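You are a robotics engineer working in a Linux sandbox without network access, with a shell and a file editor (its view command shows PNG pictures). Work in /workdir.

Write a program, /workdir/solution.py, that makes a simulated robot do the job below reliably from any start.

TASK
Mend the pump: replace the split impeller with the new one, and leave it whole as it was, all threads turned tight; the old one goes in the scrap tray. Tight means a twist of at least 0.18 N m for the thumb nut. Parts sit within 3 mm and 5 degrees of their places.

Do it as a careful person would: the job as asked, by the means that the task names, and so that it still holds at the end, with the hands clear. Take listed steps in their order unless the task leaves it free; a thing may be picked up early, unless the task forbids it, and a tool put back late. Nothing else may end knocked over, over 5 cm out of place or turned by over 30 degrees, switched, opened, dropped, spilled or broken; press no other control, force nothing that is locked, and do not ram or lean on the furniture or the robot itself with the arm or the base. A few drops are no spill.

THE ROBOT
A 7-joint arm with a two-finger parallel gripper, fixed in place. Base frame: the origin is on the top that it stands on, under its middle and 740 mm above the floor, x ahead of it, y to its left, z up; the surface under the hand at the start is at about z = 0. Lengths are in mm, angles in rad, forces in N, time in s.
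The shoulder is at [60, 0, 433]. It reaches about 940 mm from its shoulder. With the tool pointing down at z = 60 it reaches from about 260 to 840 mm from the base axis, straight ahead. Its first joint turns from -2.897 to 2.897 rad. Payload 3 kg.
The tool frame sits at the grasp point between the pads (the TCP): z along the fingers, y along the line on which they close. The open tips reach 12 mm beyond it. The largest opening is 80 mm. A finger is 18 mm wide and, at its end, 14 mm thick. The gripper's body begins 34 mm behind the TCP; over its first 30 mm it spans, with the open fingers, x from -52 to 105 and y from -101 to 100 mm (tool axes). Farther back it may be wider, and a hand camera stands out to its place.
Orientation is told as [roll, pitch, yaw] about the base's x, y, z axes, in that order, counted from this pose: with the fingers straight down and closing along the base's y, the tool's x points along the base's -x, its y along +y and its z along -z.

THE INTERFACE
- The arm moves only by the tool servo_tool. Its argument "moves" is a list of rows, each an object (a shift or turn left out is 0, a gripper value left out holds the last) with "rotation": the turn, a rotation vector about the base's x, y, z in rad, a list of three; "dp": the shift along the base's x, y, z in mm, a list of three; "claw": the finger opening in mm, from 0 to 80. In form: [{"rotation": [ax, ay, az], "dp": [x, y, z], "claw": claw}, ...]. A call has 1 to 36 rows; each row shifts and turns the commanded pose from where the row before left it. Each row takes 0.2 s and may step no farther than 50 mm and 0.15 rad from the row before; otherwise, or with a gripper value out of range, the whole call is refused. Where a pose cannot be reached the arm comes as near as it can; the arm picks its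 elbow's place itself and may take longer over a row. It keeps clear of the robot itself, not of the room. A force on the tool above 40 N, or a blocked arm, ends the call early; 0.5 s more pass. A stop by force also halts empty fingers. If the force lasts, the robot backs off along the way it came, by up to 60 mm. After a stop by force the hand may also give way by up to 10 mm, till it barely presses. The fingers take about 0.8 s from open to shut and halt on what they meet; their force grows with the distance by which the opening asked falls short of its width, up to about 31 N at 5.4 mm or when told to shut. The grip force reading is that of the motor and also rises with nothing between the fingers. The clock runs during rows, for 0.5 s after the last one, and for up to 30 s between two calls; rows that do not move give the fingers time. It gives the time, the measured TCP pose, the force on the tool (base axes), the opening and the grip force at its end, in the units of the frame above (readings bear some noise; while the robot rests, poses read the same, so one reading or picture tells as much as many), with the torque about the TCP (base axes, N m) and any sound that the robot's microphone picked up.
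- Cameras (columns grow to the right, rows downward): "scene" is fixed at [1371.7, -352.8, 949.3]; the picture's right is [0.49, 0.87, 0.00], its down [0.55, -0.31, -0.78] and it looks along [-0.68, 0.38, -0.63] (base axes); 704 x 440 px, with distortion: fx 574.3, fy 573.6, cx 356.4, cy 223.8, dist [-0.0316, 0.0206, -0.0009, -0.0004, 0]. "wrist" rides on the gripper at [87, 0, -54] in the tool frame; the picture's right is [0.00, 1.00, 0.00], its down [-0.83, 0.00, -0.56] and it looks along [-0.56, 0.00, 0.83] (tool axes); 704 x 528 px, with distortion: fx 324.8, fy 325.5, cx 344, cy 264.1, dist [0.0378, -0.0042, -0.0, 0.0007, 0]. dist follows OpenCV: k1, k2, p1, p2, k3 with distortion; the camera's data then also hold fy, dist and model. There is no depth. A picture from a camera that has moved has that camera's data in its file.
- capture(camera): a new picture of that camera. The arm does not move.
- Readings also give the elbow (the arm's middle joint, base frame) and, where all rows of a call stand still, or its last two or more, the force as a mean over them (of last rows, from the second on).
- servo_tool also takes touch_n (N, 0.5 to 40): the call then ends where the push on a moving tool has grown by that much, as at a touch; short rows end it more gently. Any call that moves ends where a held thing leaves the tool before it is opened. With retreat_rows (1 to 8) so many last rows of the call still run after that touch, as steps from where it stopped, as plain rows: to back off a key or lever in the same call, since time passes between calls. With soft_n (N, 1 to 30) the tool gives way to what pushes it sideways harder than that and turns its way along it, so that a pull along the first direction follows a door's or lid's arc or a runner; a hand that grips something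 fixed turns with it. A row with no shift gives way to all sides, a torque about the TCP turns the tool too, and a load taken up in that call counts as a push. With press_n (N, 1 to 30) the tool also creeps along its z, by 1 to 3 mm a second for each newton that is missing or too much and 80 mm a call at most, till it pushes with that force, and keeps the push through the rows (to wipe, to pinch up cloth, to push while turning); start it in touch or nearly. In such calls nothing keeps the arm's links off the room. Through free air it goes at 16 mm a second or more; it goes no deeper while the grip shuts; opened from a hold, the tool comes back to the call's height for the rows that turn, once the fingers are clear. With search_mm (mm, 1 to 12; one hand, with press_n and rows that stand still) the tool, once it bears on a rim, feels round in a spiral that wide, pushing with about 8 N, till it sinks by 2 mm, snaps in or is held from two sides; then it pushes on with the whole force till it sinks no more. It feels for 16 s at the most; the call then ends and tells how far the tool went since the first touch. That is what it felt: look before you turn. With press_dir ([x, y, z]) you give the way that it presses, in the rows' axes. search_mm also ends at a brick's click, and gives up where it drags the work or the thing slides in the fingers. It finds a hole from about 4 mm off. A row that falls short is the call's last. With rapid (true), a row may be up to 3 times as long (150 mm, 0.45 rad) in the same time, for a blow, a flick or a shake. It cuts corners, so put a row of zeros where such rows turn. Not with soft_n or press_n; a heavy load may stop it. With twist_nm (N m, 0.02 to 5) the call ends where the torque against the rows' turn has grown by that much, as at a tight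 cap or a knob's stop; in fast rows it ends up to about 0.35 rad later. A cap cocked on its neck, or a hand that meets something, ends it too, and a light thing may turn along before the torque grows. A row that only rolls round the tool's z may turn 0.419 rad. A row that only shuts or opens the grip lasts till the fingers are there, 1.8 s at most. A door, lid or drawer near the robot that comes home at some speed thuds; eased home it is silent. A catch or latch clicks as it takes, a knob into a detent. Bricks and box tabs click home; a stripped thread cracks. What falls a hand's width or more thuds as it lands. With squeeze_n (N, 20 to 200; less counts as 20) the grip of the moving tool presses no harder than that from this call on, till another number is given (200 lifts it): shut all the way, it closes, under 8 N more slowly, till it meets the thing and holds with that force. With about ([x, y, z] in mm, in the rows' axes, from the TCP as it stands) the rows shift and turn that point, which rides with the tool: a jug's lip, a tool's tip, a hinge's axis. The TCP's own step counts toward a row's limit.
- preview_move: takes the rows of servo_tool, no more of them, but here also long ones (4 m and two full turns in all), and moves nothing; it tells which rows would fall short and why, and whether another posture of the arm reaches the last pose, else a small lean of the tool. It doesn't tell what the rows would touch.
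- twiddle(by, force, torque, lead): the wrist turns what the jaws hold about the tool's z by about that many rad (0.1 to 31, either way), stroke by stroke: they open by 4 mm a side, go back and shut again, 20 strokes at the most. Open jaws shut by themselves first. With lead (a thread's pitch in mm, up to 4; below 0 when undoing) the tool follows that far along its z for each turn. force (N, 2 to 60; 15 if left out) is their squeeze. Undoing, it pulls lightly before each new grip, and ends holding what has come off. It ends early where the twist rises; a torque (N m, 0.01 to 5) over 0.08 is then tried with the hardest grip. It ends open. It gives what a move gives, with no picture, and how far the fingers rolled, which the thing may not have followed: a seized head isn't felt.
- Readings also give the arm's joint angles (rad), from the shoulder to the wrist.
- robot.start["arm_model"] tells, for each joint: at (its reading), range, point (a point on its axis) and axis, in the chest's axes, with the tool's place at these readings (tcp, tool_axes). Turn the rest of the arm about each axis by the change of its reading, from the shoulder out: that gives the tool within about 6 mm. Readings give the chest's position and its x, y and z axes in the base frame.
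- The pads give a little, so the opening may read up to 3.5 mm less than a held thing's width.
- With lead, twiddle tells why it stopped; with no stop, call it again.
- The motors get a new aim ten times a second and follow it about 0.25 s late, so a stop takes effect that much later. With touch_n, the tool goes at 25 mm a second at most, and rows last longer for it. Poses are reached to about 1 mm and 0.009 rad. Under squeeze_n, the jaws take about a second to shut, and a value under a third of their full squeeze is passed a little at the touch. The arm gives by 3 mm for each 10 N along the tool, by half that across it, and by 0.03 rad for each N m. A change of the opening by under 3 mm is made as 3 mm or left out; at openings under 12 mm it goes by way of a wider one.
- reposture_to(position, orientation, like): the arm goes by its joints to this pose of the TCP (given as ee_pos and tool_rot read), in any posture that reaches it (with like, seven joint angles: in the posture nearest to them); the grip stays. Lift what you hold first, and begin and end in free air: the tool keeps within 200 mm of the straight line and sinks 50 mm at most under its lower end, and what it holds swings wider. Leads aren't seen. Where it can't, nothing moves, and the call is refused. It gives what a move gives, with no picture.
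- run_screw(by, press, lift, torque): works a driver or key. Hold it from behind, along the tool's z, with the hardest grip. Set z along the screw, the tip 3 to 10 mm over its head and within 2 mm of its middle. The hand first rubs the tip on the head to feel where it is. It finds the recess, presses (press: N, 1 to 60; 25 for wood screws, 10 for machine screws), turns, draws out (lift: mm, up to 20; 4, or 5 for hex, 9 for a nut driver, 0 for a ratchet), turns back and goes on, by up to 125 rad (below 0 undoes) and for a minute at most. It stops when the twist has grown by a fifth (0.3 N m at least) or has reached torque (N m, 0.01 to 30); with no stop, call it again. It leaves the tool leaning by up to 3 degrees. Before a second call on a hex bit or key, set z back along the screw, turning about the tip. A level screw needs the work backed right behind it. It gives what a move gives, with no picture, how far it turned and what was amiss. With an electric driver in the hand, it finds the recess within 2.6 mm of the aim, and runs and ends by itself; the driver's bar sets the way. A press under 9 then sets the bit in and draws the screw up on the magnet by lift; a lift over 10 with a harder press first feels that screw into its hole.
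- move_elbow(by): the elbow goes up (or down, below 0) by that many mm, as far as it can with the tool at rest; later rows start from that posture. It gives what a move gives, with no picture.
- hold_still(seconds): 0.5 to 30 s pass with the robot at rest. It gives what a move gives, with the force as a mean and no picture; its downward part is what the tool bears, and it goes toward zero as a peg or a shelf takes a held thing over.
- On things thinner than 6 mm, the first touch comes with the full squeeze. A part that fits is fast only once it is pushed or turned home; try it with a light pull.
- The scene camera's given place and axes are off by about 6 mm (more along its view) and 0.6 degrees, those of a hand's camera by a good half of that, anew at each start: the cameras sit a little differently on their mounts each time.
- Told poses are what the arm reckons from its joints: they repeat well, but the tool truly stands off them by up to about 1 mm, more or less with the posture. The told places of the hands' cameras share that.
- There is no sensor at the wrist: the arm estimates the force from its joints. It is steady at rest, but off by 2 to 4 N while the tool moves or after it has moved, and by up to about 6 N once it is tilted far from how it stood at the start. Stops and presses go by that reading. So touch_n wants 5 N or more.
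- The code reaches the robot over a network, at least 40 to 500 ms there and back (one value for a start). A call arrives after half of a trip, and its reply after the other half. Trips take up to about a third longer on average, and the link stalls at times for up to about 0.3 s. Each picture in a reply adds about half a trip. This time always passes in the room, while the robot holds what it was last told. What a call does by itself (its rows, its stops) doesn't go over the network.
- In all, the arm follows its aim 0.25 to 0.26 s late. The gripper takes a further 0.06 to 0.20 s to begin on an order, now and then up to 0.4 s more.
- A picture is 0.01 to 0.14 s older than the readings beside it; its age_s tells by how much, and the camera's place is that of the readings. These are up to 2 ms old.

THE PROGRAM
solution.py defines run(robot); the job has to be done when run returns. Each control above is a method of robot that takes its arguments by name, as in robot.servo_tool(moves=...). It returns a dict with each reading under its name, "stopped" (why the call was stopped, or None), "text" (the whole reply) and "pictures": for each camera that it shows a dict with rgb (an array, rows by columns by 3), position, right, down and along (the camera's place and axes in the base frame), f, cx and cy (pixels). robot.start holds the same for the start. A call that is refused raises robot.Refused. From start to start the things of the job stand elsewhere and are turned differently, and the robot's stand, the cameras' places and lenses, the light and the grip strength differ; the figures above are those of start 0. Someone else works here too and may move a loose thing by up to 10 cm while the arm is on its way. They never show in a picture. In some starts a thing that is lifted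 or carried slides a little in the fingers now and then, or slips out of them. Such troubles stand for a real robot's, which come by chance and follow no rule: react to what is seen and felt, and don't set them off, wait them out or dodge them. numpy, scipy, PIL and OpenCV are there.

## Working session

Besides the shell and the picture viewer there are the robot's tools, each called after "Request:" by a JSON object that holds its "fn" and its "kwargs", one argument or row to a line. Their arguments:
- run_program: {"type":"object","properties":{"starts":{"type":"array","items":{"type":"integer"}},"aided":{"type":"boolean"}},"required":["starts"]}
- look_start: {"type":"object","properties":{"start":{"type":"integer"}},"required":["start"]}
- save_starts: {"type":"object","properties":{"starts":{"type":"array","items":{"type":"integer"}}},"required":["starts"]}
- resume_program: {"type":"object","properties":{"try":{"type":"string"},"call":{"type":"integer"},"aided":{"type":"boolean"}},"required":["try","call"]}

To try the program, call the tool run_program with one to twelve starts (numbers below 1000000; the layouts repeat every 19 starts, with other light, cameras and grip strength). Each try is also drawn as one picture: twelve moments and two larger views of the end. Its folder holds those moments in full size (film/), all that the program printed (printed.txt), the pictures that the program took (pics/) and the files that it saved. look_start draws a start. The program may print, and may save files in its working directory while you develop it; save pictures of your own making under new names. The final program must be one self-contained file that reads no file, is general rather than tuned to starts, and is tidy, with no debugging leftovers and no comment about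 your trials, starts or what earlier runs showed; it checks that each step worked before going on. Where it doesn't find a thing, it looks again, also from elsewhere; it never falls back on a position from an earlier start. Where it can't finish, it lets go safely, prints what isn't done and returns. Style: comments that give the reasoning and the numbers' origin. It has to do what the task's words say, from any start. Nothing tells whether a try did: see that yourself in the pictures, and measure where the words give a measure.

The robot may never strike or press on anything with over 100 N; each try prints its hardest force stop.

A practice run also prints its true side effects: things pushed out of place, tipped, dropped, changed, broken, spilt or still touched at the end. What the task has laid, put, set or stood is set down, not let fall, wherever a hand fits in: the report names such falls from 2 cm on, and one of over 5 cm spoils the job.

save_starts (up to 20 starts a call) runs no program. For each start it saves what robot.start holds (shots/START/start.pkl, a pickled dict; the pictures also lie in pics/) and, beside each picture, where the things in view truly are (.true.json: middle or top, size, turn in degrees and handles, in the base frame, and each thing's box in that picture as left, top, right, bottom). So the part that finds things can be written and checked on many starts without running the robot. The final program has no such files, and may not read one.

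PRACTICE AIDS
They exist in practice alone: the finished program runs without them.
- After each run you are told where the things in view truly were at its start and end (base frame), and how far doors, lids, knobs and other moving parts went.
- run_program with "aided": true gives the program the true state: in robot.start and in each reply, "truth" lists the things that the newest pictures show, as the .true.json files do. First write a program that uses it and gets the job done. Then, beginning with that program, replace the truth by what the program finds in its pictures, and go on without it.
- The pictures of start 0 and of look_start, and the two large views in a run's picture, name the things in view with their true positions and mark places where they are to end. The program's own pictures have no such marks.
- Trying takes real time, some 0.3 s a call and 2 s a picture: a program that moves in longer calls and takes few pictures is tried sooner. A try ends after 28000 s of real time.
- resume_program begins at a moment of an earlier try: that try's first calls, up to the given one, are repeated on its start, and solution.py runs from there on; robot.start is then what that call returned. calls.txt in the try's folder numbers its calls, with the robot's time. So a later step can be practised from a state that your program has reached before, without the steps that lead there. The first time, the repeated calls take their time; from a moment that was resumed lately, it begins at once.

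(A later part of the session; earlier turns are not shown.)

View /workdir/dev/scene1.png

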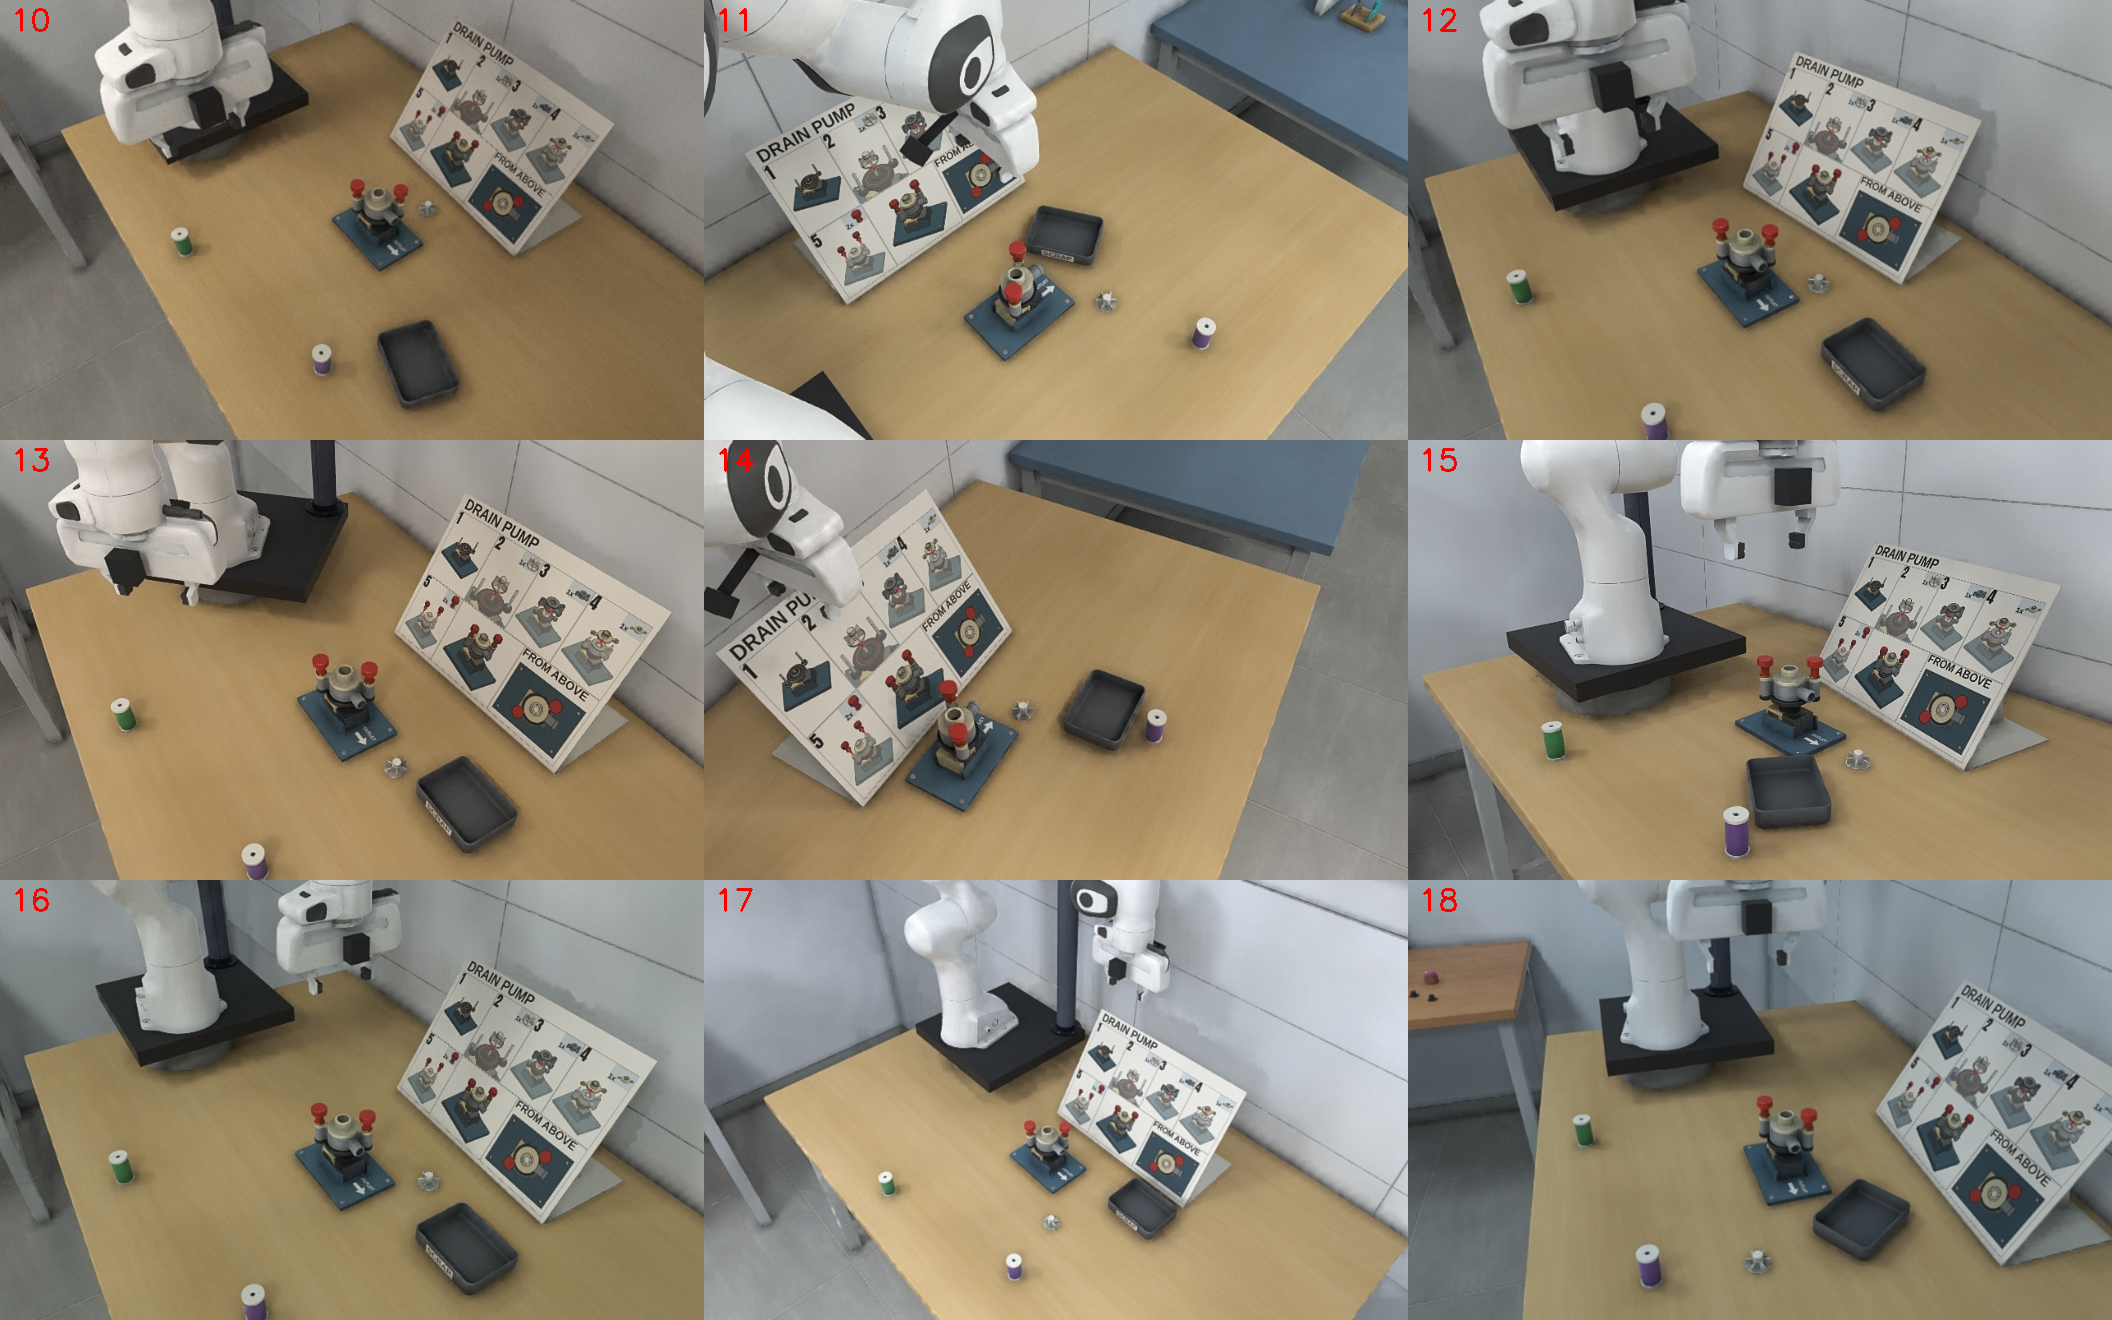

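View /workdir/dev/wrist1.png

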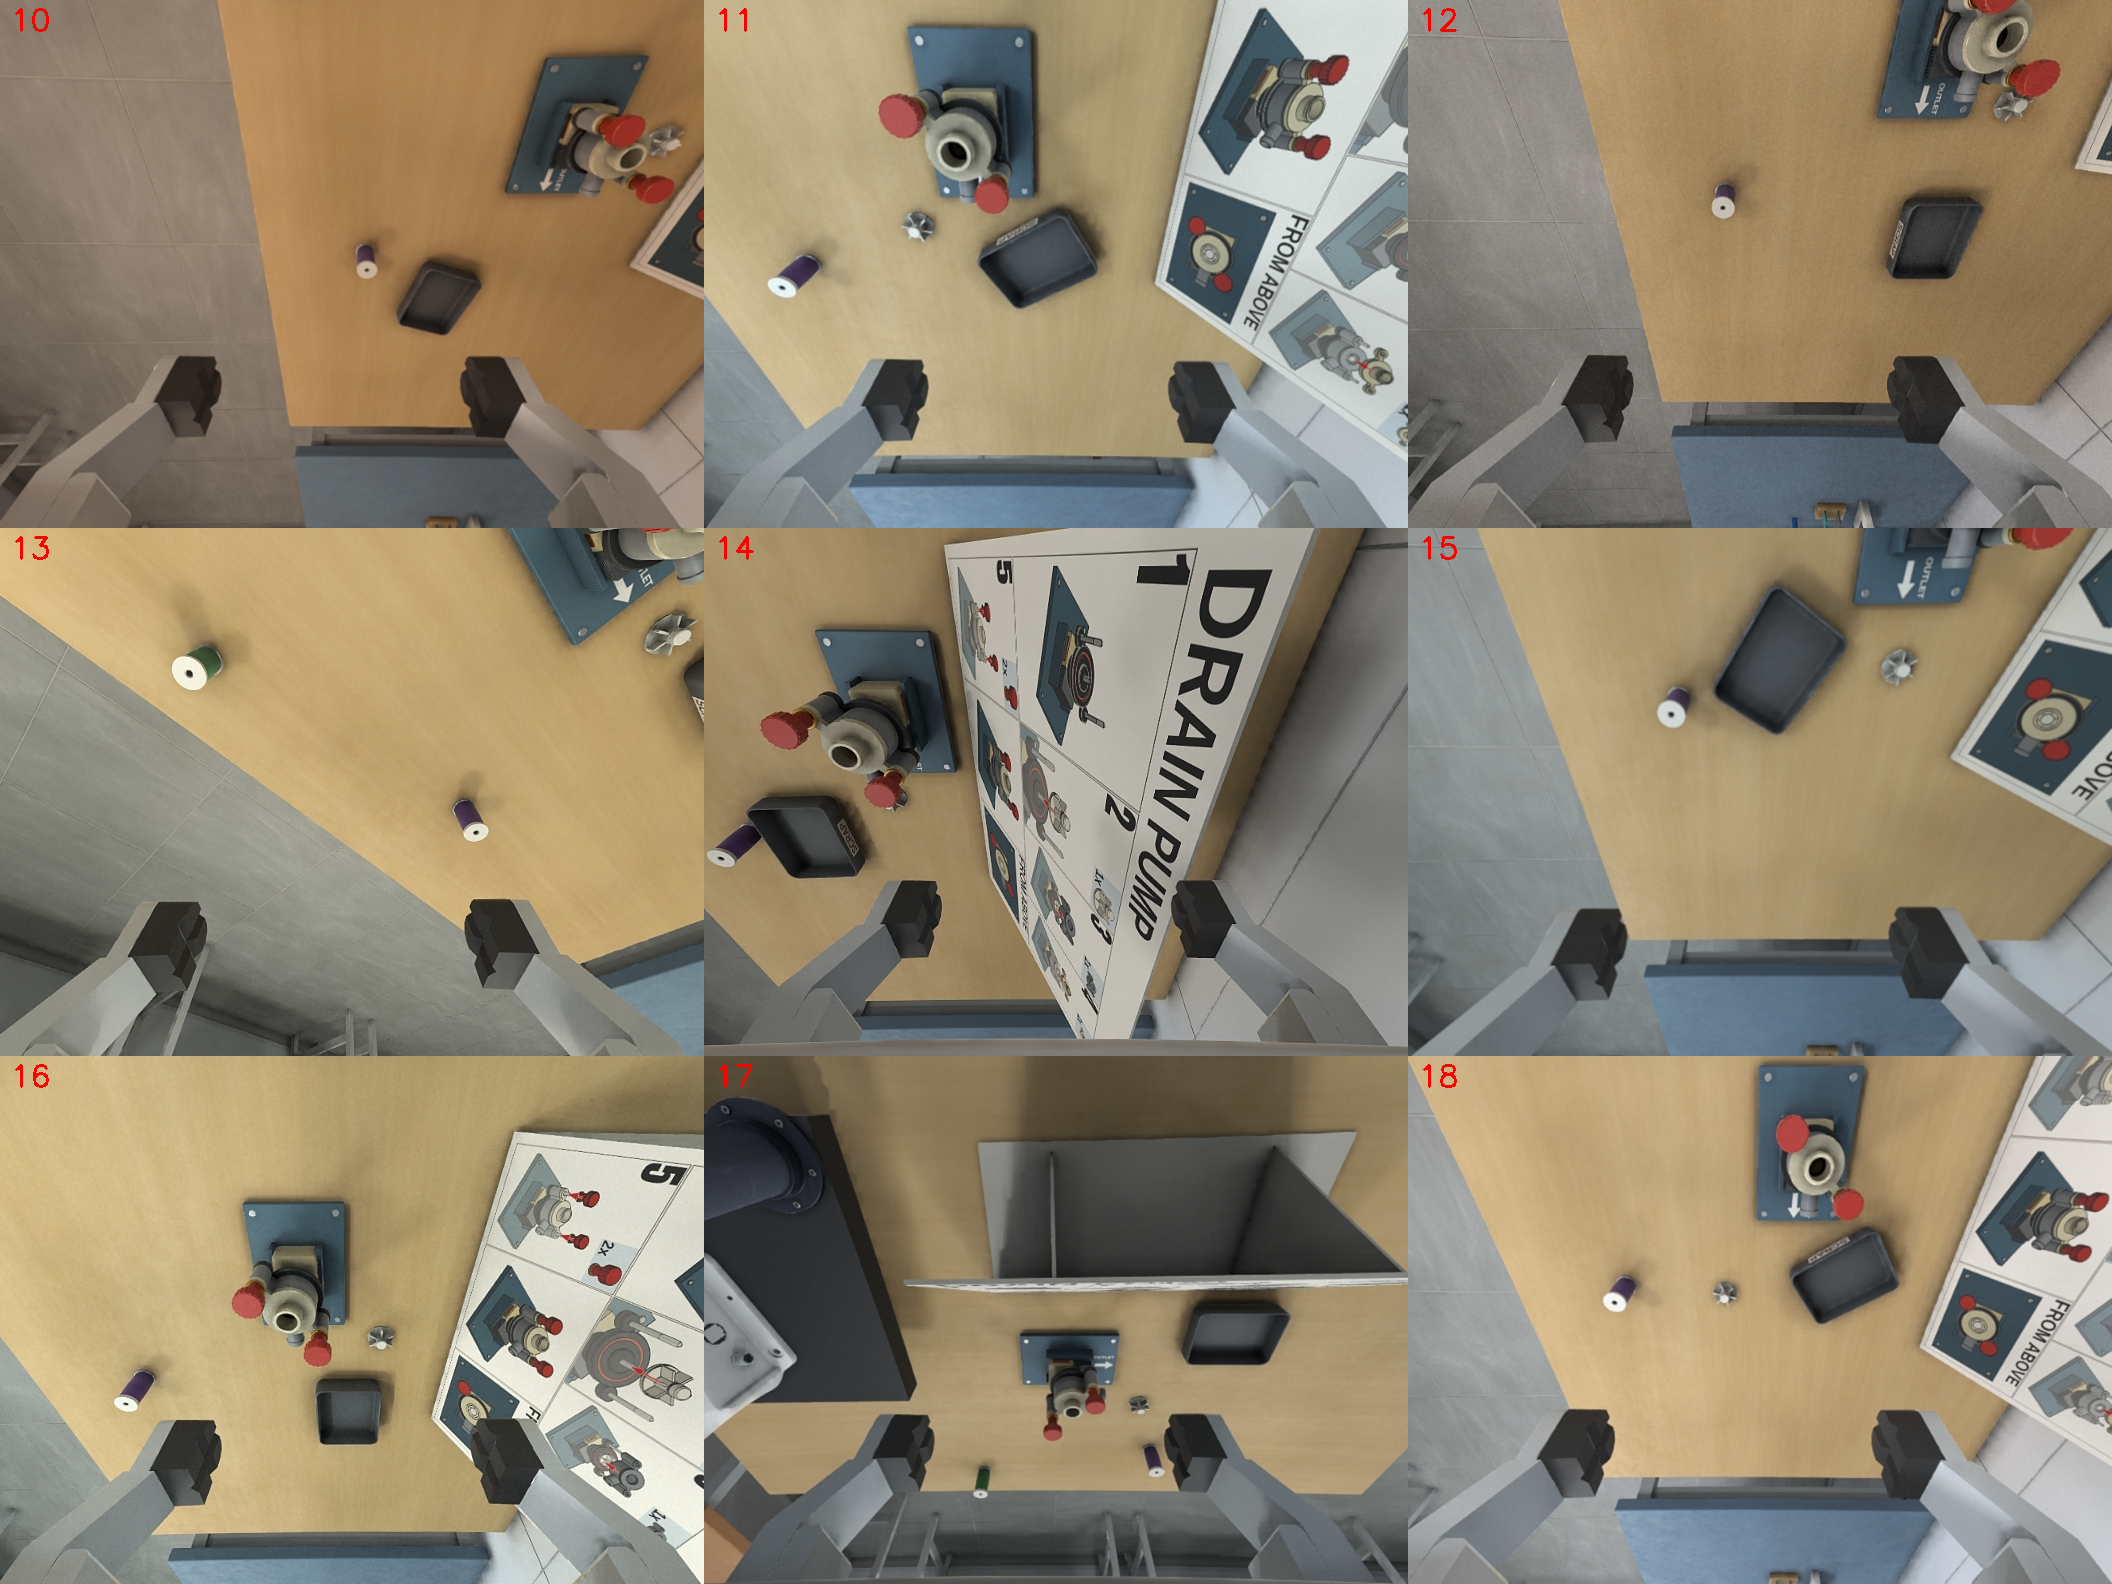

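```bash
cd /workdir; cat > dev/lib.py <<'EOF'
import numpy as np, cv2, time, pickle
from scipy.spatial.transform import Rotation as Rot
R0 = np.diag([-1., 1., -1.])
def rot_of(rpy): return Rot.from_euler('xyz', rpy).as_matrix() @ R0
def down(yaw, pitch=0., roll=0.): return rot_of([roll, pitch, yaw])
class Arm:
    def __init__(s, robot):
        s.r = robot; s.last = robot.start; s.n = 0
    @property
    def p(s): return np.array(s.last['ee_pos'], float)
    @property
    def R(s): return rot_of(s.last['tool_rot'])
    def call(s, name, show=True, **kw):
        out = getattr(s.r, name)(**kw)
        if 'ee_pos' in out: s.last = out
        if show: print('>>', name, {k: v for k, v in kw.items() if k != 'moves'}, len(kw.get('moves', [])), '|', ' ; '.join(l for l in out['text'].split('\n') if not l.startswith(('chest', 'elbow'))), '| pics', list(out.get('pictures', {})))
        return out
    def go(s, p, R=None, claw=None, step=40., astep=0.14, still=0, **kw):
        p = np.array(p, float); R = s.R if R is None else R
        dp = p - s.p; rv = Rot.from_matrix(R @ s.R.T).as_rotvec()
        n = max(1, int(np.ceil(max(np.linalg.norm(dp) / step, np.linalg.norm(rv) / astep))))
        row = {'dp': list(dp / n), 'rotation': list(rv / n)}
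        if claw is not None: row['claw'] = claw
        rows = [row] * n + [{'dp': [0, 0, 0]}] * still
        while rows:
            out = s.call('servo_tool', moves=rows[:36], **kw); rows = rows[36:]
            if out['stopped']: break
        return out
    def claw(s, w, **kw): return s.call('servo_tool', moves=[{'claw': w}], **kw)
    def snap(s, name, cam='wrist'):
        out = s.r.capture(camera=cam)
        pic = out['pictures'][cam]
        cv2.imwrite(f'my_{name}.png', pic['rgb'][:, :, ::-1])
        pickle.dump({'pic': pic, 'ee_pos': s.last['ee_pos'], 'tool_rot': s.last['tool_rot'], 'truth': out.get('truth')}, open(f'my_{name}.pkl', 'wb'))
        return out
    def look(s, target, dist, yaw, pitch, name):
        R = down(yaw, pitch)
        al = R @ np.array([-0.56, 0, 0.83]); cam = np.array(target) - al * dist
        s.go(cam - R @ np.array([87, 0, -54.]), R, still=2)
        return s.snap(name)
EOF
cat dev/lib.py > solution.py; cat >> solution.py <<'EOF'
def run(robot):
    a = Arm(robot)
    print(robot.start.get('truth'))
    print([m for m in dir(robot) if not m.startswith('__')])
    P = np.array([550, 145, 100.])
    o = a.go([500, 145, 330]); print(o.keys()); print(o['text'])
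    o = a.snap('a'); print(o.keys(), o['text'])
    a.look([550, 145, 100], 190, 0, 0, 'p0')
    a.look([550, 145, 100], 190, 0.8, 0, 'p1')
    a.look([550, 145, 100], 190, 1.57, 0, 'p2')
    a.go([500, 145, 330], down(0))
    a.look([550, 145, 100], 190, -1.2, 0, 'p3')
    a.go([500, 145, 330], down(0))
    a.look([550, 145, 90], 190, 0, 0.55, 'p4')
    a.go([480, 100, 330], down(0))
    a.look([421, 57, 10], 150, 0, 0.3, 'imp')
    a.go([480, 100, 330], down(0))
    a.go([480, 100, 330], down(1.57))
    a.look([450, 430, 130], 260, 1.57, 0, 'leaf1')
    a.look([620, 430, 130], 260, 1.57, 0, 'leaf2')
EOF
```

```text
(no output)
```

Request:
{"fn": "run_program", "kwargs": {
  "starts": [0],
  "aided": true
}}

```text
start 0: the program ran to its end; ended at 33 s after 23 calls; force stops 0; side effects: none; picture: runs/002_start0/film.png
truly, at the start (base frame, mm): new impeller middle [421.0, 57.0, 11.0], turned 112.0 degrees; pump chamber middle [557.0, 145.0, 83.0], turned 0.0 degrees; inlet cover middle [550.0, 145.0, 106.0], turned 0.0 degrees; thumb nut middle [578.0, 173.0, 118.0], turned 0.0 degrees; thumb nut middle [522.0, 117.0, 118.0], turned 0.0 degrees; scrap tray top [694.0, 194.0, 4.0], turned 112.0 degrees; green cotton reel middle [370.0, -185.0, 28.0], turned -3.0 degrees; purple cotton reel middle [730.0, -105.0, 28.0], turned -1.0 degrees
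truly, at the end (base frame, mm): new impeller middle [421.0, 57.0, 11.0], turned 112.0 degrees; pump chamber middle [557.0, 145.0, 83.0], turned 0.0 degrees; inlet cover middle [550.0, 145.0, 106.0], turned 0.0 degrees; thumb nut middle [578.0, 173.0, 118.0], turned 0.0 degrees; thumb nut middle [522.0, 117.0, 118.0], turned 0.0 degrees; scrap tray top [694.0, 194.0, 4.0], turned 112.0 degrees; pump leaflet middle [636.0, 464.0, 133.0], turned -2.0 degrees; scrap tray middle [694.0, 194.0, 15.0], turned 112.0 degrees
vo_tool {} 7 | time: 18.5 ; ee_pos: [588.2, 144.5, 189.0] ; tool_rot: [0.002, 0.55, -0.003] ; contact_force: [-0.6, 0.2, -2.6] ; mean force: [-0.27, -0.34, -2.49] ; moment: [-0.07, 0.08, 0.16] ; grip_width: 79.9 ; grasp_force: 0.1 ; joint angles: [-0.072, 0.675, 0.339, 1.751, -0.077, 1.285, 0.3] ; joints allow a turn about the tool's z of: [1.92, -4.538] | pics []
>> servo_tool {} 5 | time: 20.4 ; ee_pos: [480.0, 100.1, 329.7] ; tool_rot: [0.0, -0.003, 0.0] ; contact_force: [-0.7, -0.3, -1.0] ; moment: [0.22, 0.02, 0.0] ; grip_width: 79.9 ; grasp_force: 0.1 ; joint angles: [-0.147, -0.211, 0.386, 2.578, 0.115, 0.759, 0.15] ; joints allow a turn about the tool's z of: [2.618, -3.84] | pics []
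>> servo_tool {} 9 | time: 22.8 ; ee_pos: [445.7, 56.6, 76.4] ; tool_rot: [-0.002, 0.304, 0.002] ; contact_force: [0.1, -0.1, -0.8] ; mean force: [0.02, -0.06, -1.66] ; moment: [0.05, -0.07, 0.13] ; grip_width: 79.9 ; grasp_force: 0.0 ; joint angles: [-0.15, 0.534, 0.229, 2.47, -0.222, 0.464, 0.278] ; joints allow a turn about the tool's z of: [2.618, -4.538] | pics []
>> servo_tool {} 7 | time: 25.0 ; ee_pos: [480.1, 100.8, 329.6] ; tool_rot: [-0.002, 0.002, -0.002] ; contact_force: [-0.3, -0.6, -1.2] ; moment: [0.24, -0.01, 0.27] ; grip_width: 79.9 ; grasp_force: 0.1 ; joint angles: [-0.157, -0.209, 0.4, 2.574, 0.115, 0.764, 0.152] ; joints allow a turn about the tool's z of: [2.618, -3.84] | pics []
>> servo_tool {} 12 | time: 28.0 ; ee_pos: [479.6, 99.2, 329.3] ; tool_rot: [0.003, 0.003, 1.574] ; contact_force: [-0.1, -0.9, -1.4] ; moment: [0.15, 0.11, 0.1] ; grip_width: 79.9 ; grasp_force: 0.1 ; joint angles: [0.026, -0.197, 0.209, 2.576, 0.054, 0.763, -1.382] ; joints allow a turn about the tool's z of: [4.189, -2.269] | pics []
>> servo_tool {} 9 | time: 30.4 ; ee_pos: [450.2, 372.1, 292.3] ; tool_rot: [0.005, -0.002, 1.567] ; contact_force: [0.1, 1.2, 1.0] ; mean force: [-0.07, 1.71, 0.86] ; moment: [-0.07, 0.02, 0.02] ; grip_width: 79.9 ; grasp_force: 0.1 ; joint angles: [0.293, 0.188, 0.469, 2.243, -0.119, 0.735, -0.724] ; joints allow a turn about the tool's z of: [2.793, -3.491] | pics []
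>> servo_tool {} 7 | time: 32.5 ; ee_pos: [620.3, 370.8, 291.9] ; tool_rot: [-0.004, -0.005, 1.569] ; contact_force: [-0.1, -1.6, -1.2] ; mean force: [0.52, -1.5, -0.66] ; moment: [0.21, -0.05, -0.06] ; grip_width: 79.9 ; grasp_force: 0.1 ; joint angles: [0.239, 0.555, 0.4, 1.703, -0.257, 0.93, -0.831] ; joints allow a turn about the tool's z of: [3.142, -3.142] | pics []
```

```bash
cd /workdir; ls -R runs/002_start0 | head -70; head -c 5000 runs/002_start0/printed.txt; cat runs/002_start0/calls.txt | head -30
```

```text
runs/002_start0:
calls.txt
film
film.png
my_a.pkl
my_a.png
my_imp.pkl
my_imp.png
my_leaf1.pkl
my_leaf1.png
my_leaf2.pkl
my_leaf2.png
my_p0.pkl
my_p0.png
my_p1.pkl
my_p1.png
my_p2.pkl
my_p2.png
my_p3.pkl
my_p3.png
my_p4.pkl
my_p4.png
pics
printed.txt
solution.py

runs/002_start0/film:
00_0s.png
01_6s.png
02_6s.png
03_11s.png
04_11s.png
05_17s.png
06_17s.png
07_23s.png
08_23s.png
09_28s.png
10_28s.png
11_33s.png

runs/002_start0/pics:
000_scene.json
000_scene.png
000_wrist.json
000_wrist.png
002_wrist.json
002_wrist.png
004_wrist.json
004_wrist.png
007_wrist.json
007_wrist.png
009_wrist.json
009_wrist.png
013_wrist.json
013_wrist.png
017_wrist.json
017_wrist.png
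021_wrist.json
021_wrist.png
026_wrist.json
026_wrist.png
028_wrist.json
028_wrist.png
[{'name': 'new impeller', 'centre': [421.0, 57.0, 11.0], 'size': [36.0, 36.0, 22.0], 'yaw': 112.0, 'tilt': 0, 'foot_top_z': [0.0, 22.0]}, {'name': 'pump chamber', 'centre': [557.0, 145.0, 83.0], 'size': [87.0, 74.0, 26.0], 'yaw': 0.0, 'tilt': 0, 'foot_top_z': [70.0, 96.0]}, {'name': 'inlet cover', 'centre': [550.0, 145.0, 106.0], 'size': [74.0, 74.0, 21.0], 'yaw': 0.0, 'tilt': 0, 'foot_top_z': [96.0, 117.0]}, {'name': 'thumb nut', 'centre': [578.0, 173.0, 118.0], 'size': [26.0, 26.0, 32.0], 'yaw': 0.0, 'tilt': 0, 'foot_top_z': [102.0, 134.0]}, {'name': 'thumb nut', 'centre': [522.0, 117.0, 118.0], 'size': [26.0, 26.0, 32.0], 'yaw': 0.0, 'tilt': 0, 'foot_top_z': [102.0, 134.0]}, {'name': 'scrap tray', 'top': [694.0, 194.0, 4.0], 'size': [116.0, 86.0], 'yaw': 112.0}, {'name': 'green cotton reel', 'centre': [370.0, -185.0, 28.0], 'size': [30.0, 30.0, 55.0], 'yaw': -3.0, 'tilt': 0, 'foot_top_z': [0.0, 55.0]}, {'name': 'purple cotton reel', 'centre': [730.0, -105.0, 28.0], 'size': [30.0, 30.0, 55.0], 'yaw': -1.0, 'tilt': 0, 'foot_top_z': [0.0, 55.0]}]
['Refused', '_answer', '_n', 'start']
>> servo_tool {} 4 | time: 1.5 ; ee_pos: [500.1, 145.4, 329.8] ; tool_rot: [0.0, 0.0, -0.003] ; contact_force: [-0.1, -1.6, -0.6] ; moment: [0.26, -0.07, -0.11] ; grip_width: 79.9 ; grasp_force: 0.0 ; joint angles: [0.127, -0.106, 0.192, 2.478, 0.03, 0.77, 0.3] ; joints allow a turn about the tool's z of: [1.745, -3.84] | pics []
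dict_keys(['stopped', 'text', 'time', 'ee_pos', 'tool_rot', 'contact_force', 'moment', 'grip_width', 'grasp_force', 'joint angles', 'elbow', "joints allow a turn about the tool's z of", 'chest position', 'chest axes', 'truth', 'pictures'])
time: 1.5
ee_pos: [500.1, 145.4, 329.8]
tool_rot: [0.0, 0.0, -0.003]
contact_force: [-0.1, -1.6, -0.6]
moment: [0.26, -0.07, -0.11]
grip_width: 79.9
grasp_force: 0.0
joint angles: [0.127, -0.106, 0.192, 2.478, 0.03, 0.77, 0.3]
elbow: [105.0, 21.9, 756.2]
joints allow a turn about the tool's z of: [1.745, -3.84]
chest position: [-0.0, -0.1, 433.0]
chest axes: [[1.0, 0.0001, 0.0], [-0.0001, 1.0, 0.0], [0.0, 0.0, 1.0]]
dict_keys(['stopped', 'text', 'taken', 'truth', 'pictures']) taken
>> servo_tool {} 6 | time: 3.4 ; ee_pos: [529.6, 144.9, 203.6] ; tool_rot: [0.0, 0.0, -0.003] ; contact_force: [0.1, 0.9, 0.8] ; mean force: [0.15, 0.93, 0.18] ; moment: [-0.01, 0.11, 0.06] ; grip_width: 79.9 ; grasp_force: 0.1 ; joint angles: [0.127, 0.257, 0.161, 2.428, -0.091, 0.461, 0.367] ; joints allow a turn about the tool's z of: [2.443, -4.712] | pics []
>> servo_tool {} 8 | time: 5.8 ; ee_pos: [536.7, 131.1, 203.7] ; tool_rot: [0.0, 0.002, 0.803] ; contact_force: [-1.1, -1.6, 1.2] ; mean force: [-0.9, -1.73, 0.88] ; moment: [0.15, -0.12, 0.06] ; grip_width: 79.9 ; grasp_force: 0.2 ; joint angles: [-0.026, 0.271, 0.276, 2.416, -0.162, 0.471, -0.417] ; joints allow a turn about the tool's z of: [3.316, -3.84] | pics []
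>> servo_tool {} 8 | time: 8.1 ; ee_pos: [550.1, 125.0, 203.4] ; tool_rot: [0.0, 0.0, 1.573] ; contact_force: [-1.4, -0.7, 0.2] ; mean force: [-1.54, -0.6, 0.24] ; moment: [0.17, -0.07, 0.04] ; grip_width: 79.9 ; grasp_force: 0.0 ; joint angles: [-0.166, 0.309, 0.391, 2.374, -0.248, 0.494, -1.145] ; joints allow a turn about the tool's z of: [4.014, -2.967] | pics []
>> servo_tool {} 12 | time: 11.2 ; ee_pos: [499.5, 145.7, 330.0] ; tool_rot: [0.003, -0.007, -0.007] ; contact_force: [-0.2, 0.4, -0.3] ; moment: [0.15, 0.1, -0.03] ; grip_width: 79.9 ; grasp_force: 0.0 ; joint angles: [-0.059, -0.115, 0.38, 2.484, 0.065, 0.759, 0.281] ; joints allow a turn about the tool's z of: [1.745, -3.84] | pics []
>> servo_tool {} 11 | time: 14.0 ; ee_pos: [542.7, 162.6, 204.2] ; tool_rot: [-0.005, 0.007, -1.195] ; contact_force: [-0.9, -0.8, 0.9] ; mean force: [-1.01, -0.95, 0.64] ; moment: [0.25, 0.06, 0.16] ; grip_width: 79.9 ; grasp_force: 0.2 ; joint angles: [0.047, 0.302, 0.26, 2.36, -0.147, 0.499, 1.623] ; joints allow a turn about the tool's z of: [0.524, -5.934] | pics []
>> servo_tool {} 9 | time: 16.5 ; ee_pos: [499.8, 145.1, 329.5] ; tool_rot: [0.0, -0.005, 0.002] ; contact_force: [-0.9, -0.7, -0.6] ; moment: [0.32, -0.14, 0.07] ; grip_width: 79.9 ; grasp_force: 0.1 ; joint angles: [-0.052, -0.113, 0.374, 2.482, 0.058, 0.761, 0.274] ; joints allow a turn about the tool's z of: [1.745, -3.84] | pics []
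>> servo_tool {} 7 | time: 18.5 ; ee_pos: [588.2, 144.5, 189.0] ; tool_rot: [0.002, 0.55, -0.003] ; contact_force: [-0.6, 0.2, -2.6] ; mean force: [-0.27, -0.34, -2.49] ; moment: [-0.07, 0.08, 0.16] ; grip_width: 79.9 ; grasp_force: 0.1 ; joint angles: [-0.072, 0.675, 0.339, 1.751, -0.077, 1.285, 0.3] ; joints allow a turn about the tool's z of: [1.92, -4.538] | pics []
>> servo_tool {} 5 | time: 20.4 ; ee_pos: [480.0, 100.1, 329.7] ; tool_rot: [0.0, -0.003, 0.0] ; contact_force: [-0.7, -0.3, -1.0] ; moment: [0.22, 0.02, 0.0] ; grip_width: 79.9 ; grasp_force: 0.1 ; joint angles: [-0.147, -0.211, 0.386, 2.578, 0.115, 0.759, 0.15] ; joints allow a turn about the tool's z of1 1.5 s servo_tool
2 1.6 s capture
3 3.4 s servo_tool
4 3.5 s capture
5 5.8 s servo_tool
6 5.8 s capture
7 8.1 s servo_tool
8 8.2 s capture
9 11.2 s servo_tool
10 14.0 s servo_tool
11 14.1 s capture
12 16.5 s servo_tool
13 18.5 s servo_tool
14 18.6 s capture
15 20.4 s servo_tool
16 22.8 s servo_tool
17 22.8 s capture
18 25.0 s servo_tool
19 28.0 s servo_tool
20 30.4 s servo_tool
21 30.5 s capture
22 32.5 s servo_tool
23 32.6 s capture
```

```bash
cd /workdir; cat > dev/mont.py <<'EOF'
import sys, cv2, numpy as np
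# usage: mont.py out cols scale [x0,y0,x1,y1|-] files...
out, cols, sc, crop = sys.argv[1], int(sys.argv[2]), float(sys.argv[3]), sys.argv[4]
ims=[]
for f in sys.argv[5:]:
    im=cv2.imread(f)
    if crop!='-':
        x0,y0,x1,y1=map(int,crop.split(',')); im=im[y0:y1,x0:x1]
    im=cv2.resize(im,None,fx=sc,fy=sc,interpolation=cv2.INTER_CUBIC if sc>1 else cv2.INTER_AREA)
    cv2.putText(im,'/'.join(f.split('/')[-2:])[-34:],(5,15),0,0.5,(0,255,255),1); ims.append(im)
h=max(i.shape[0] for i in ims); w=max(i.shape[1] for i in ims)
ims=[cv2.copyMakeBorder(i,0,h-i.shape[0],0,w-i.shape[1],cv2.BORDER_CONSTANT) for i in ims]
while len(ims)%cols: ims.append(np.zeros_like(ims[0]))
cv2.imwrite(out,np.vstack([np.hstack(ims[r:r+cols]) for r in range(0,len(ims),cols)]))
EOF
R=runs/002_start0; python3 dev/mont.py dev/m.png 3 2 190,100,510,420 $R/my_p0.png $R/my_p1.png $R/my_p2.png $R/my_p3.png $R/my_p4.png $R/my_imp.png; python3 dev/mont.py dev/m2.png 2 1.4 - $R/my_leaf1.png $R/my_leaf2.png
```

```text
(no output)
```

View /workdir/dev/m.png

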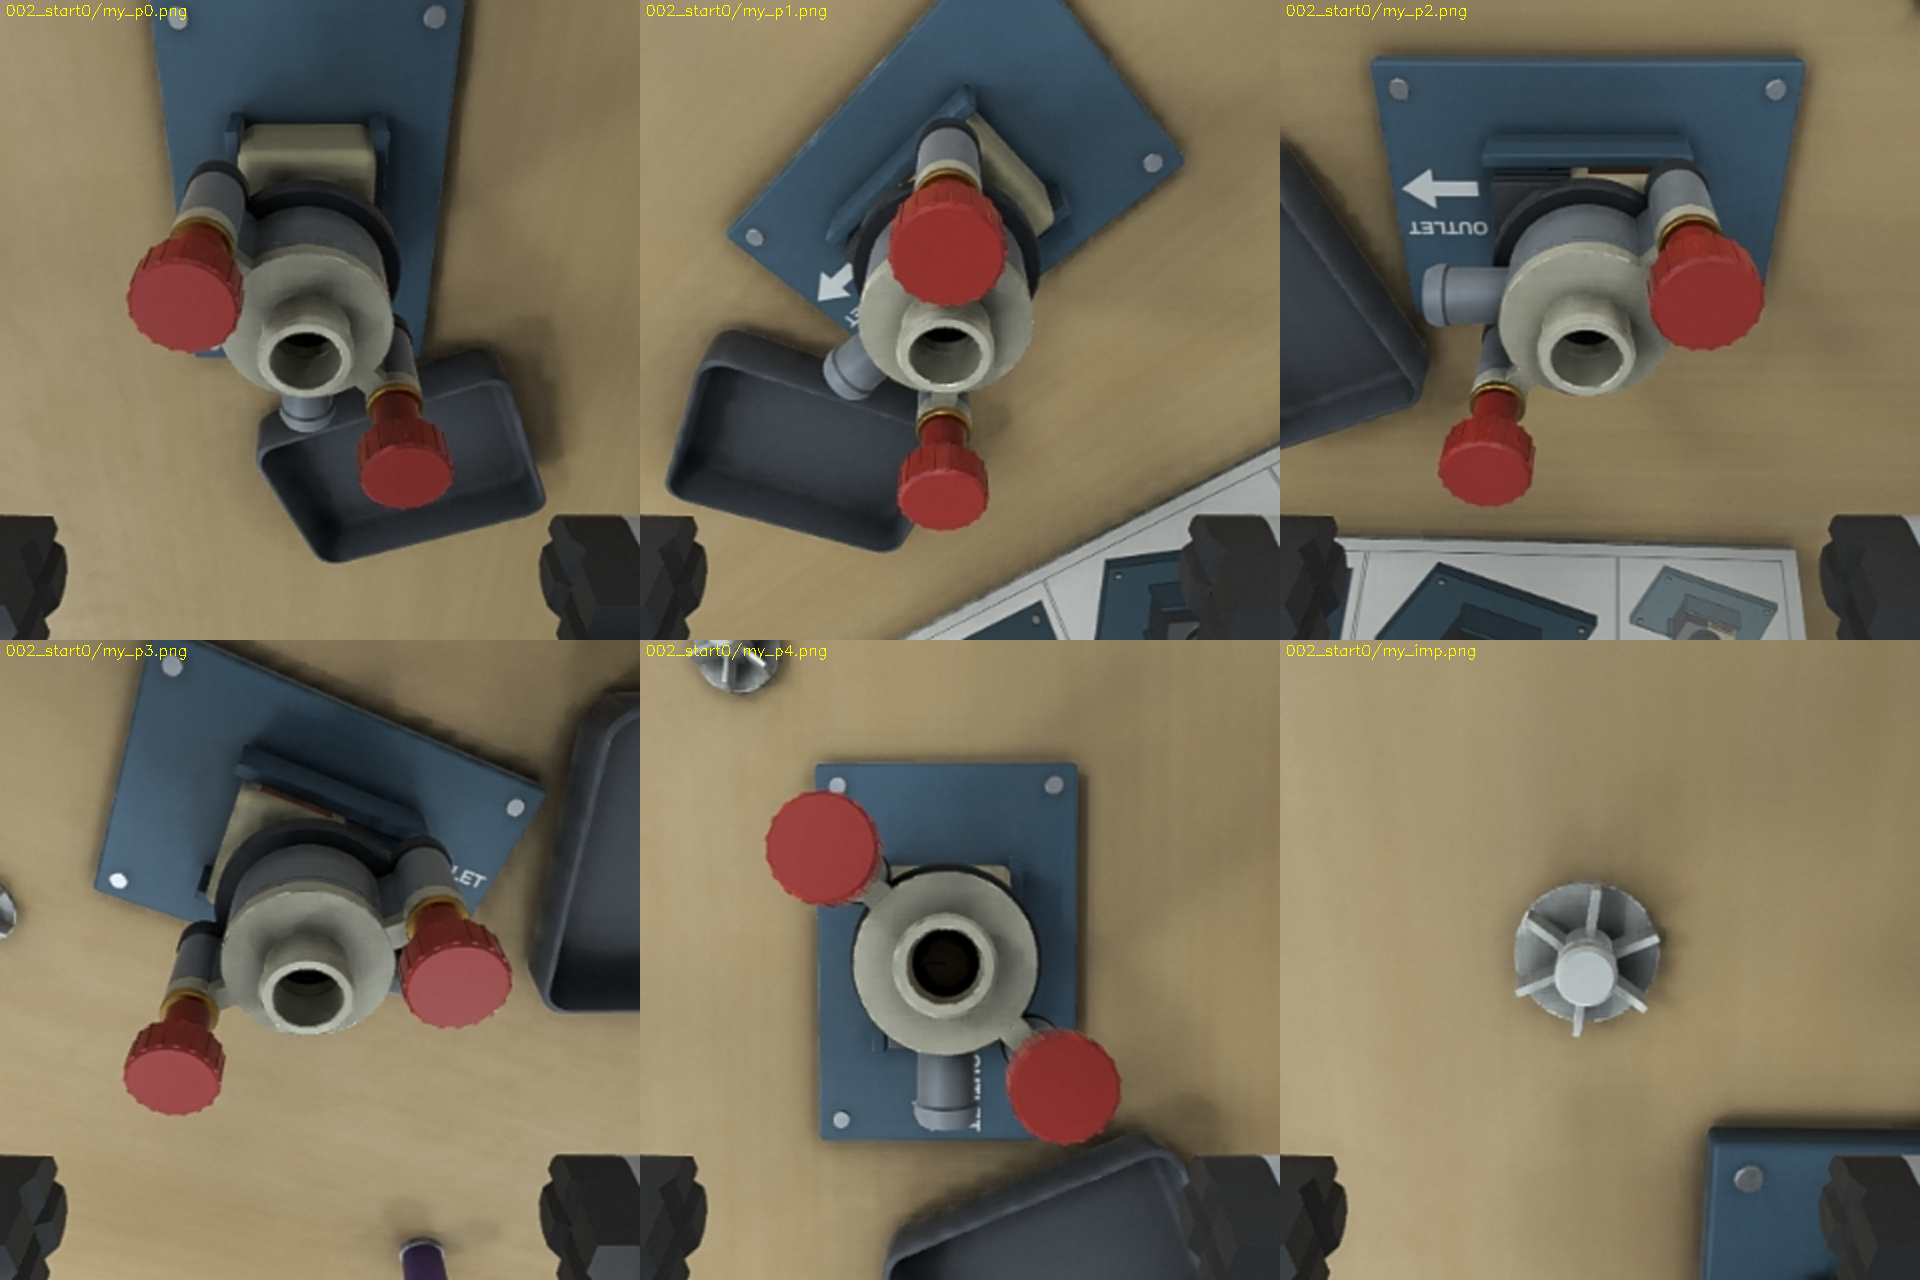

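View /workdir/dev/m2.png

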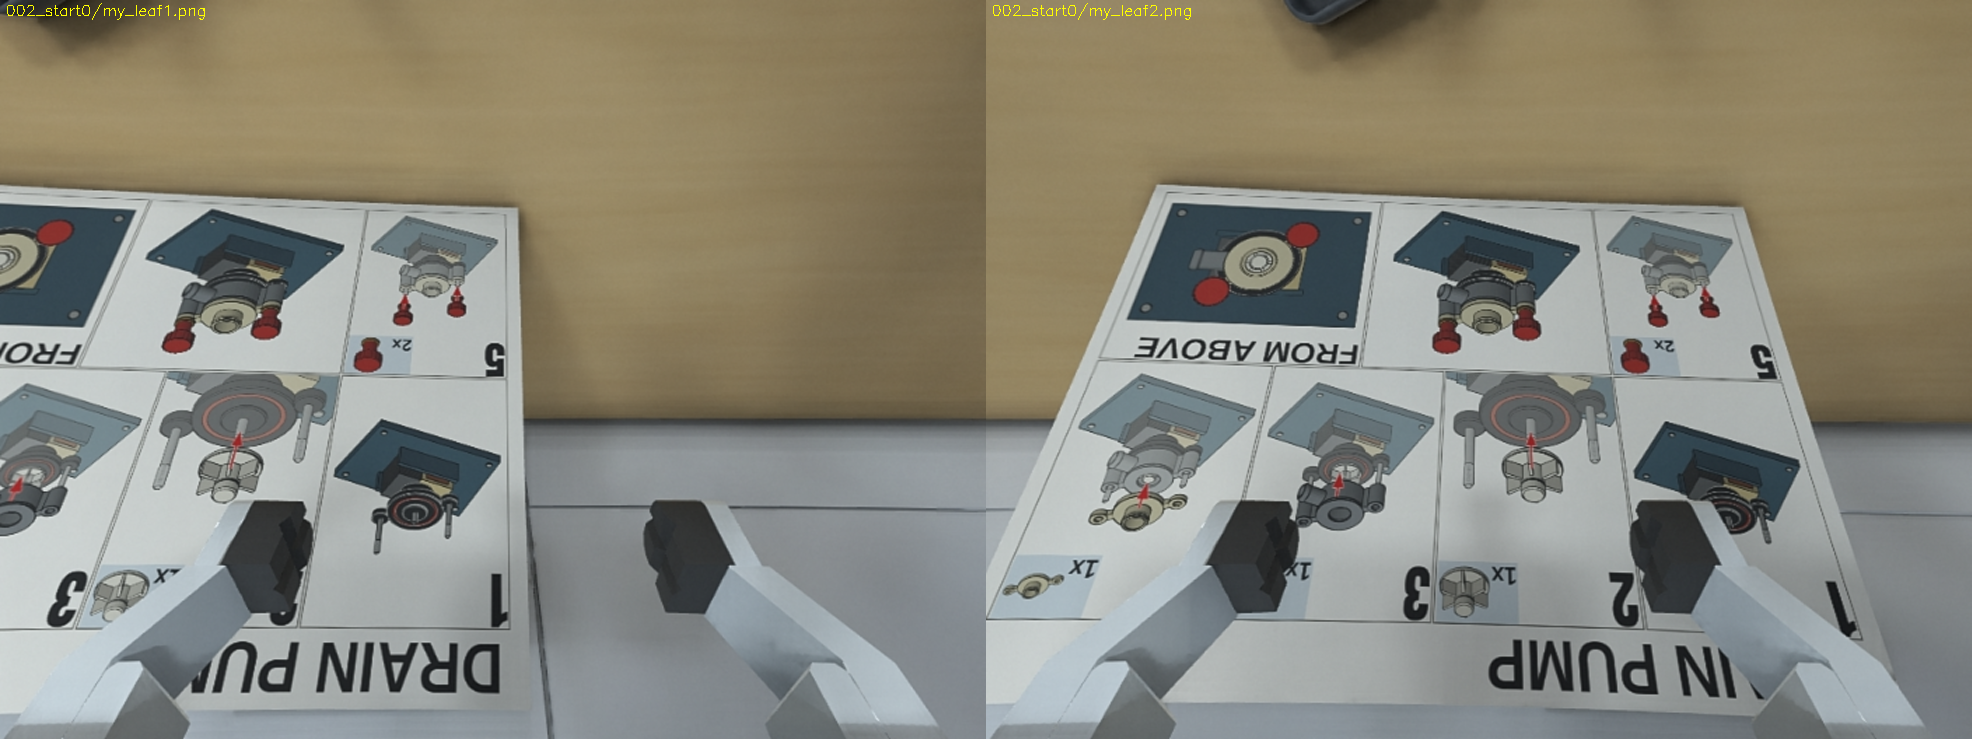

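```bash
cd /workdir; python3 - <<'EOF'
s=open('dev/lib.py').read()
s=s.replace("""if not l.startswith(('chest', 'elbow'))), '| pics', list(out.get('pictures', {})))""","""if not l.startswith(('chest', 'elbow', 'joint angles', 'joints allow'))).replace('contact_force','F').replace('grip_width','w').replace('grasp_force','gf'))""")
s+='''
    def truth(s, names=None):
        out = s.r.capture(camera='wrist')
        for t in out.get('truth', []):
            if names is None or any(n in t['name'] for n in names): print('   T', t['name'], t.get('centre'), 'yaw', t['yaw'], 'tilt', t.get('tilt'), t.get('foot_top_z'))
        return out.get('truth', [])
'''
open('dev/lib.py','w').write(s)
EOF
cat dev/lib.py > solution.py; cat >> solution.py <<'EOF'
def run(robot):
    a = Arm(robot)
    N = np.array([550-28.3, 145-28.3])
    a.go([*N, 200], down(0), claw=45)
    a.go([*N, 131], down(0), still=2, step=20)
    a.snap('g0')
    o = a.call('twiddle', by=-6.3, force=30, lead=-1.0, torque=0.5); print(o.keys())
    a.truth(['nut']); a.snap('g1')
    for i in range(2):
        o = a.call('twiddle', by=-12.6, force=30, lead=-1.0)
        a.truth(['nut']); a.snap(f'g{i+2}')
        if o['grip_width'] < 28: break
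EOF
```

```text
(no output)
```

Request:
{"fn": "run_program", "kwargs": {
  "starts": [0],
  "aided": true
}}

```text
start 0: the program ran to its end; ended at 150 s after 12 calls; force stops 0; side effects: none; picture: runs/003_start0/film.png
truly, at the start (base frame, mm): new impeller middle [421.0, 57.0, 11.0], turned 112.0 degrees; pump chamber middle [557.0, 145.0, 83.0], turned 0.0 degrees; inlet cover middle [550.0, 145.0, 106.0], turned 0.0 degrees; thumb nut middle [578.0, 173.0, 118.0], turned 0.0 degrees; thumb nut middle [522.0, 117.0, 118.0], turned 0.0 degrees; scrap tray top [694.0, 194.0, 4.0], turned 112.0 degrees; green cotton reel middle [370.0, -185.0, 28.0], turned -3.0 degrees; purple cotton reel middle [730.0, -105.0, 28.0], turned -1.0 degrees
truly, at the end (base frame, mm): new impeller middle [421.0, 57.0, 11.0], turned 112.0 degrees; pump chamber middle [557.0, 145.0, 83.0], turned 0.0 degrees; inlet cover middle [550.0, 145.0, 107.0], turned 0.0 degrees; thumb nut middle [578.0, 173.0, 118.0], turned 0.0 degrees; thumb nut middle [522.0, 117.0, 123.0], turned 5.0 degrees; split impeller middle [550.0, 145.0, 84.0], turned 0.0 degrees; scrap tray top [694.0, 194.0, 4.0], turned 112.0 degrees; scrap tray middle [694.0, 194.0, 15.0], turned 112.0 degrees; purple cotton reel middle [730.0, -105.0, 28.0], turned -1.0 degrees; green cotton reel middle [370.0, -185.0, 28.0], turned -3.0 degrees; pump leaflet middle [636.0, 464.0, 133.0], turned -2.0 degrees
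>> servo_tool {} 6 | time: 1.8 ; ee_pos: [521.8, 117.3, 199.5] ; tool_rot: [-0.002, 0.002, -0.003] ; F: [-1.0, -0.5, -1.5] ; moment: [0.1, -0.15, -0.04] ; w: 45.1 ; gf: 0.1
>> servo_tool {} 6 | time: 3.8 ; ee_pos: [521.7, 116.0, 132.2] ; tool_rot: [0.0, 0.0, 0.005] ; F: [0.7, 0.6, 0.7] ; mean force: [0.39, 0.94, 0.75] ; moment: [-0.03, 0.07, 0.06] ; w: 45.1 ; gf: 0.1
>> twiddle {'by': -6.3, 'force': 30, 'lead': -1.0, 'torque': 0.5} 0 | time: 28.5 ; ee_pos: [520.7, 116.4, 132.6] ; tool_rot: [-0.004, -0.001, -3.124] ; F: [0.5, -0.1, 0.0] ; mean force: [0.53, -0.18, -0.12] ; moment: [0.22, 0.13, 0.2] ; w: 38.9 ; gf: 0.2 ; fingers rolled: -6.301 ; strokes: 3
dict_keys(['stopped', 'text', 'time', 'ee_pos', 'tool_rot', 'contact_force', 'mean force', 'moment', 'grip_width', 'grasp_force', 'joint angles', 'elbow', 'chest position', 'chest axes', 'fingers rolled', 'strokes', 'truth', 'pictures'])
   T thumb nut [578.0, 173.0, 118.0] yaw 0.0 tilt 0 [102.0, 134.0]
   T thumb nut [522.0, 117.0, 119.0] yaw 1.0 tilt 0 [103.0, 135.0]
>> twiddle {'by': -12.6, 'force': 30, 'lead': -1.0} 0 | time: 89.7 ; ee_pos: [521.4, 116.5, 133.9] ; tool_rot: [0.008, -0.014, -3.095] ; F: [-0.3, -0.1, -0.4] ; mean force: [-0.24, -0.09, -0.29] ; moment: [0.06, 0.12, 0.01] ; w: 38.9 ; gf: 0.0 ; fingers rolled: -12.601 ; strokes: 5
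   T thumb nut [578.0, 173.0, 118.0] yaw 0.0 tilt 0 [102.0, 134.0]
   T thumb nut [522.0, 117.0, 121.0] yaw 2.0 tilt 0 [105.0, 137.0]
>> twiddle {'by': -12.6, 'force': 30, 'lead': -1.0} 0 | time: 149.9 ; ee_pos: [521.8, 116.6, 135.3] ; tool_rot: [0.021, -0.016, -3.051] ; F: [-0.4, -2.0, -0.8] ; mean force: [-0.39, -1.98, -0.7] ; moment: [0.46, 0.11, -0.04] ; w: 38.9 ; gf: 0.1 ; fingers rolled: -12.601 ; strokes: 5
   T thumb nut [578.0, 173.0, 118.0] yaw 0.0 tilt 0 [102.0, 134.0]
   T thumb nut [522.0, 117.0, 123.0] yaw 5.0 tilt 0 [107.0, 139.0]
```

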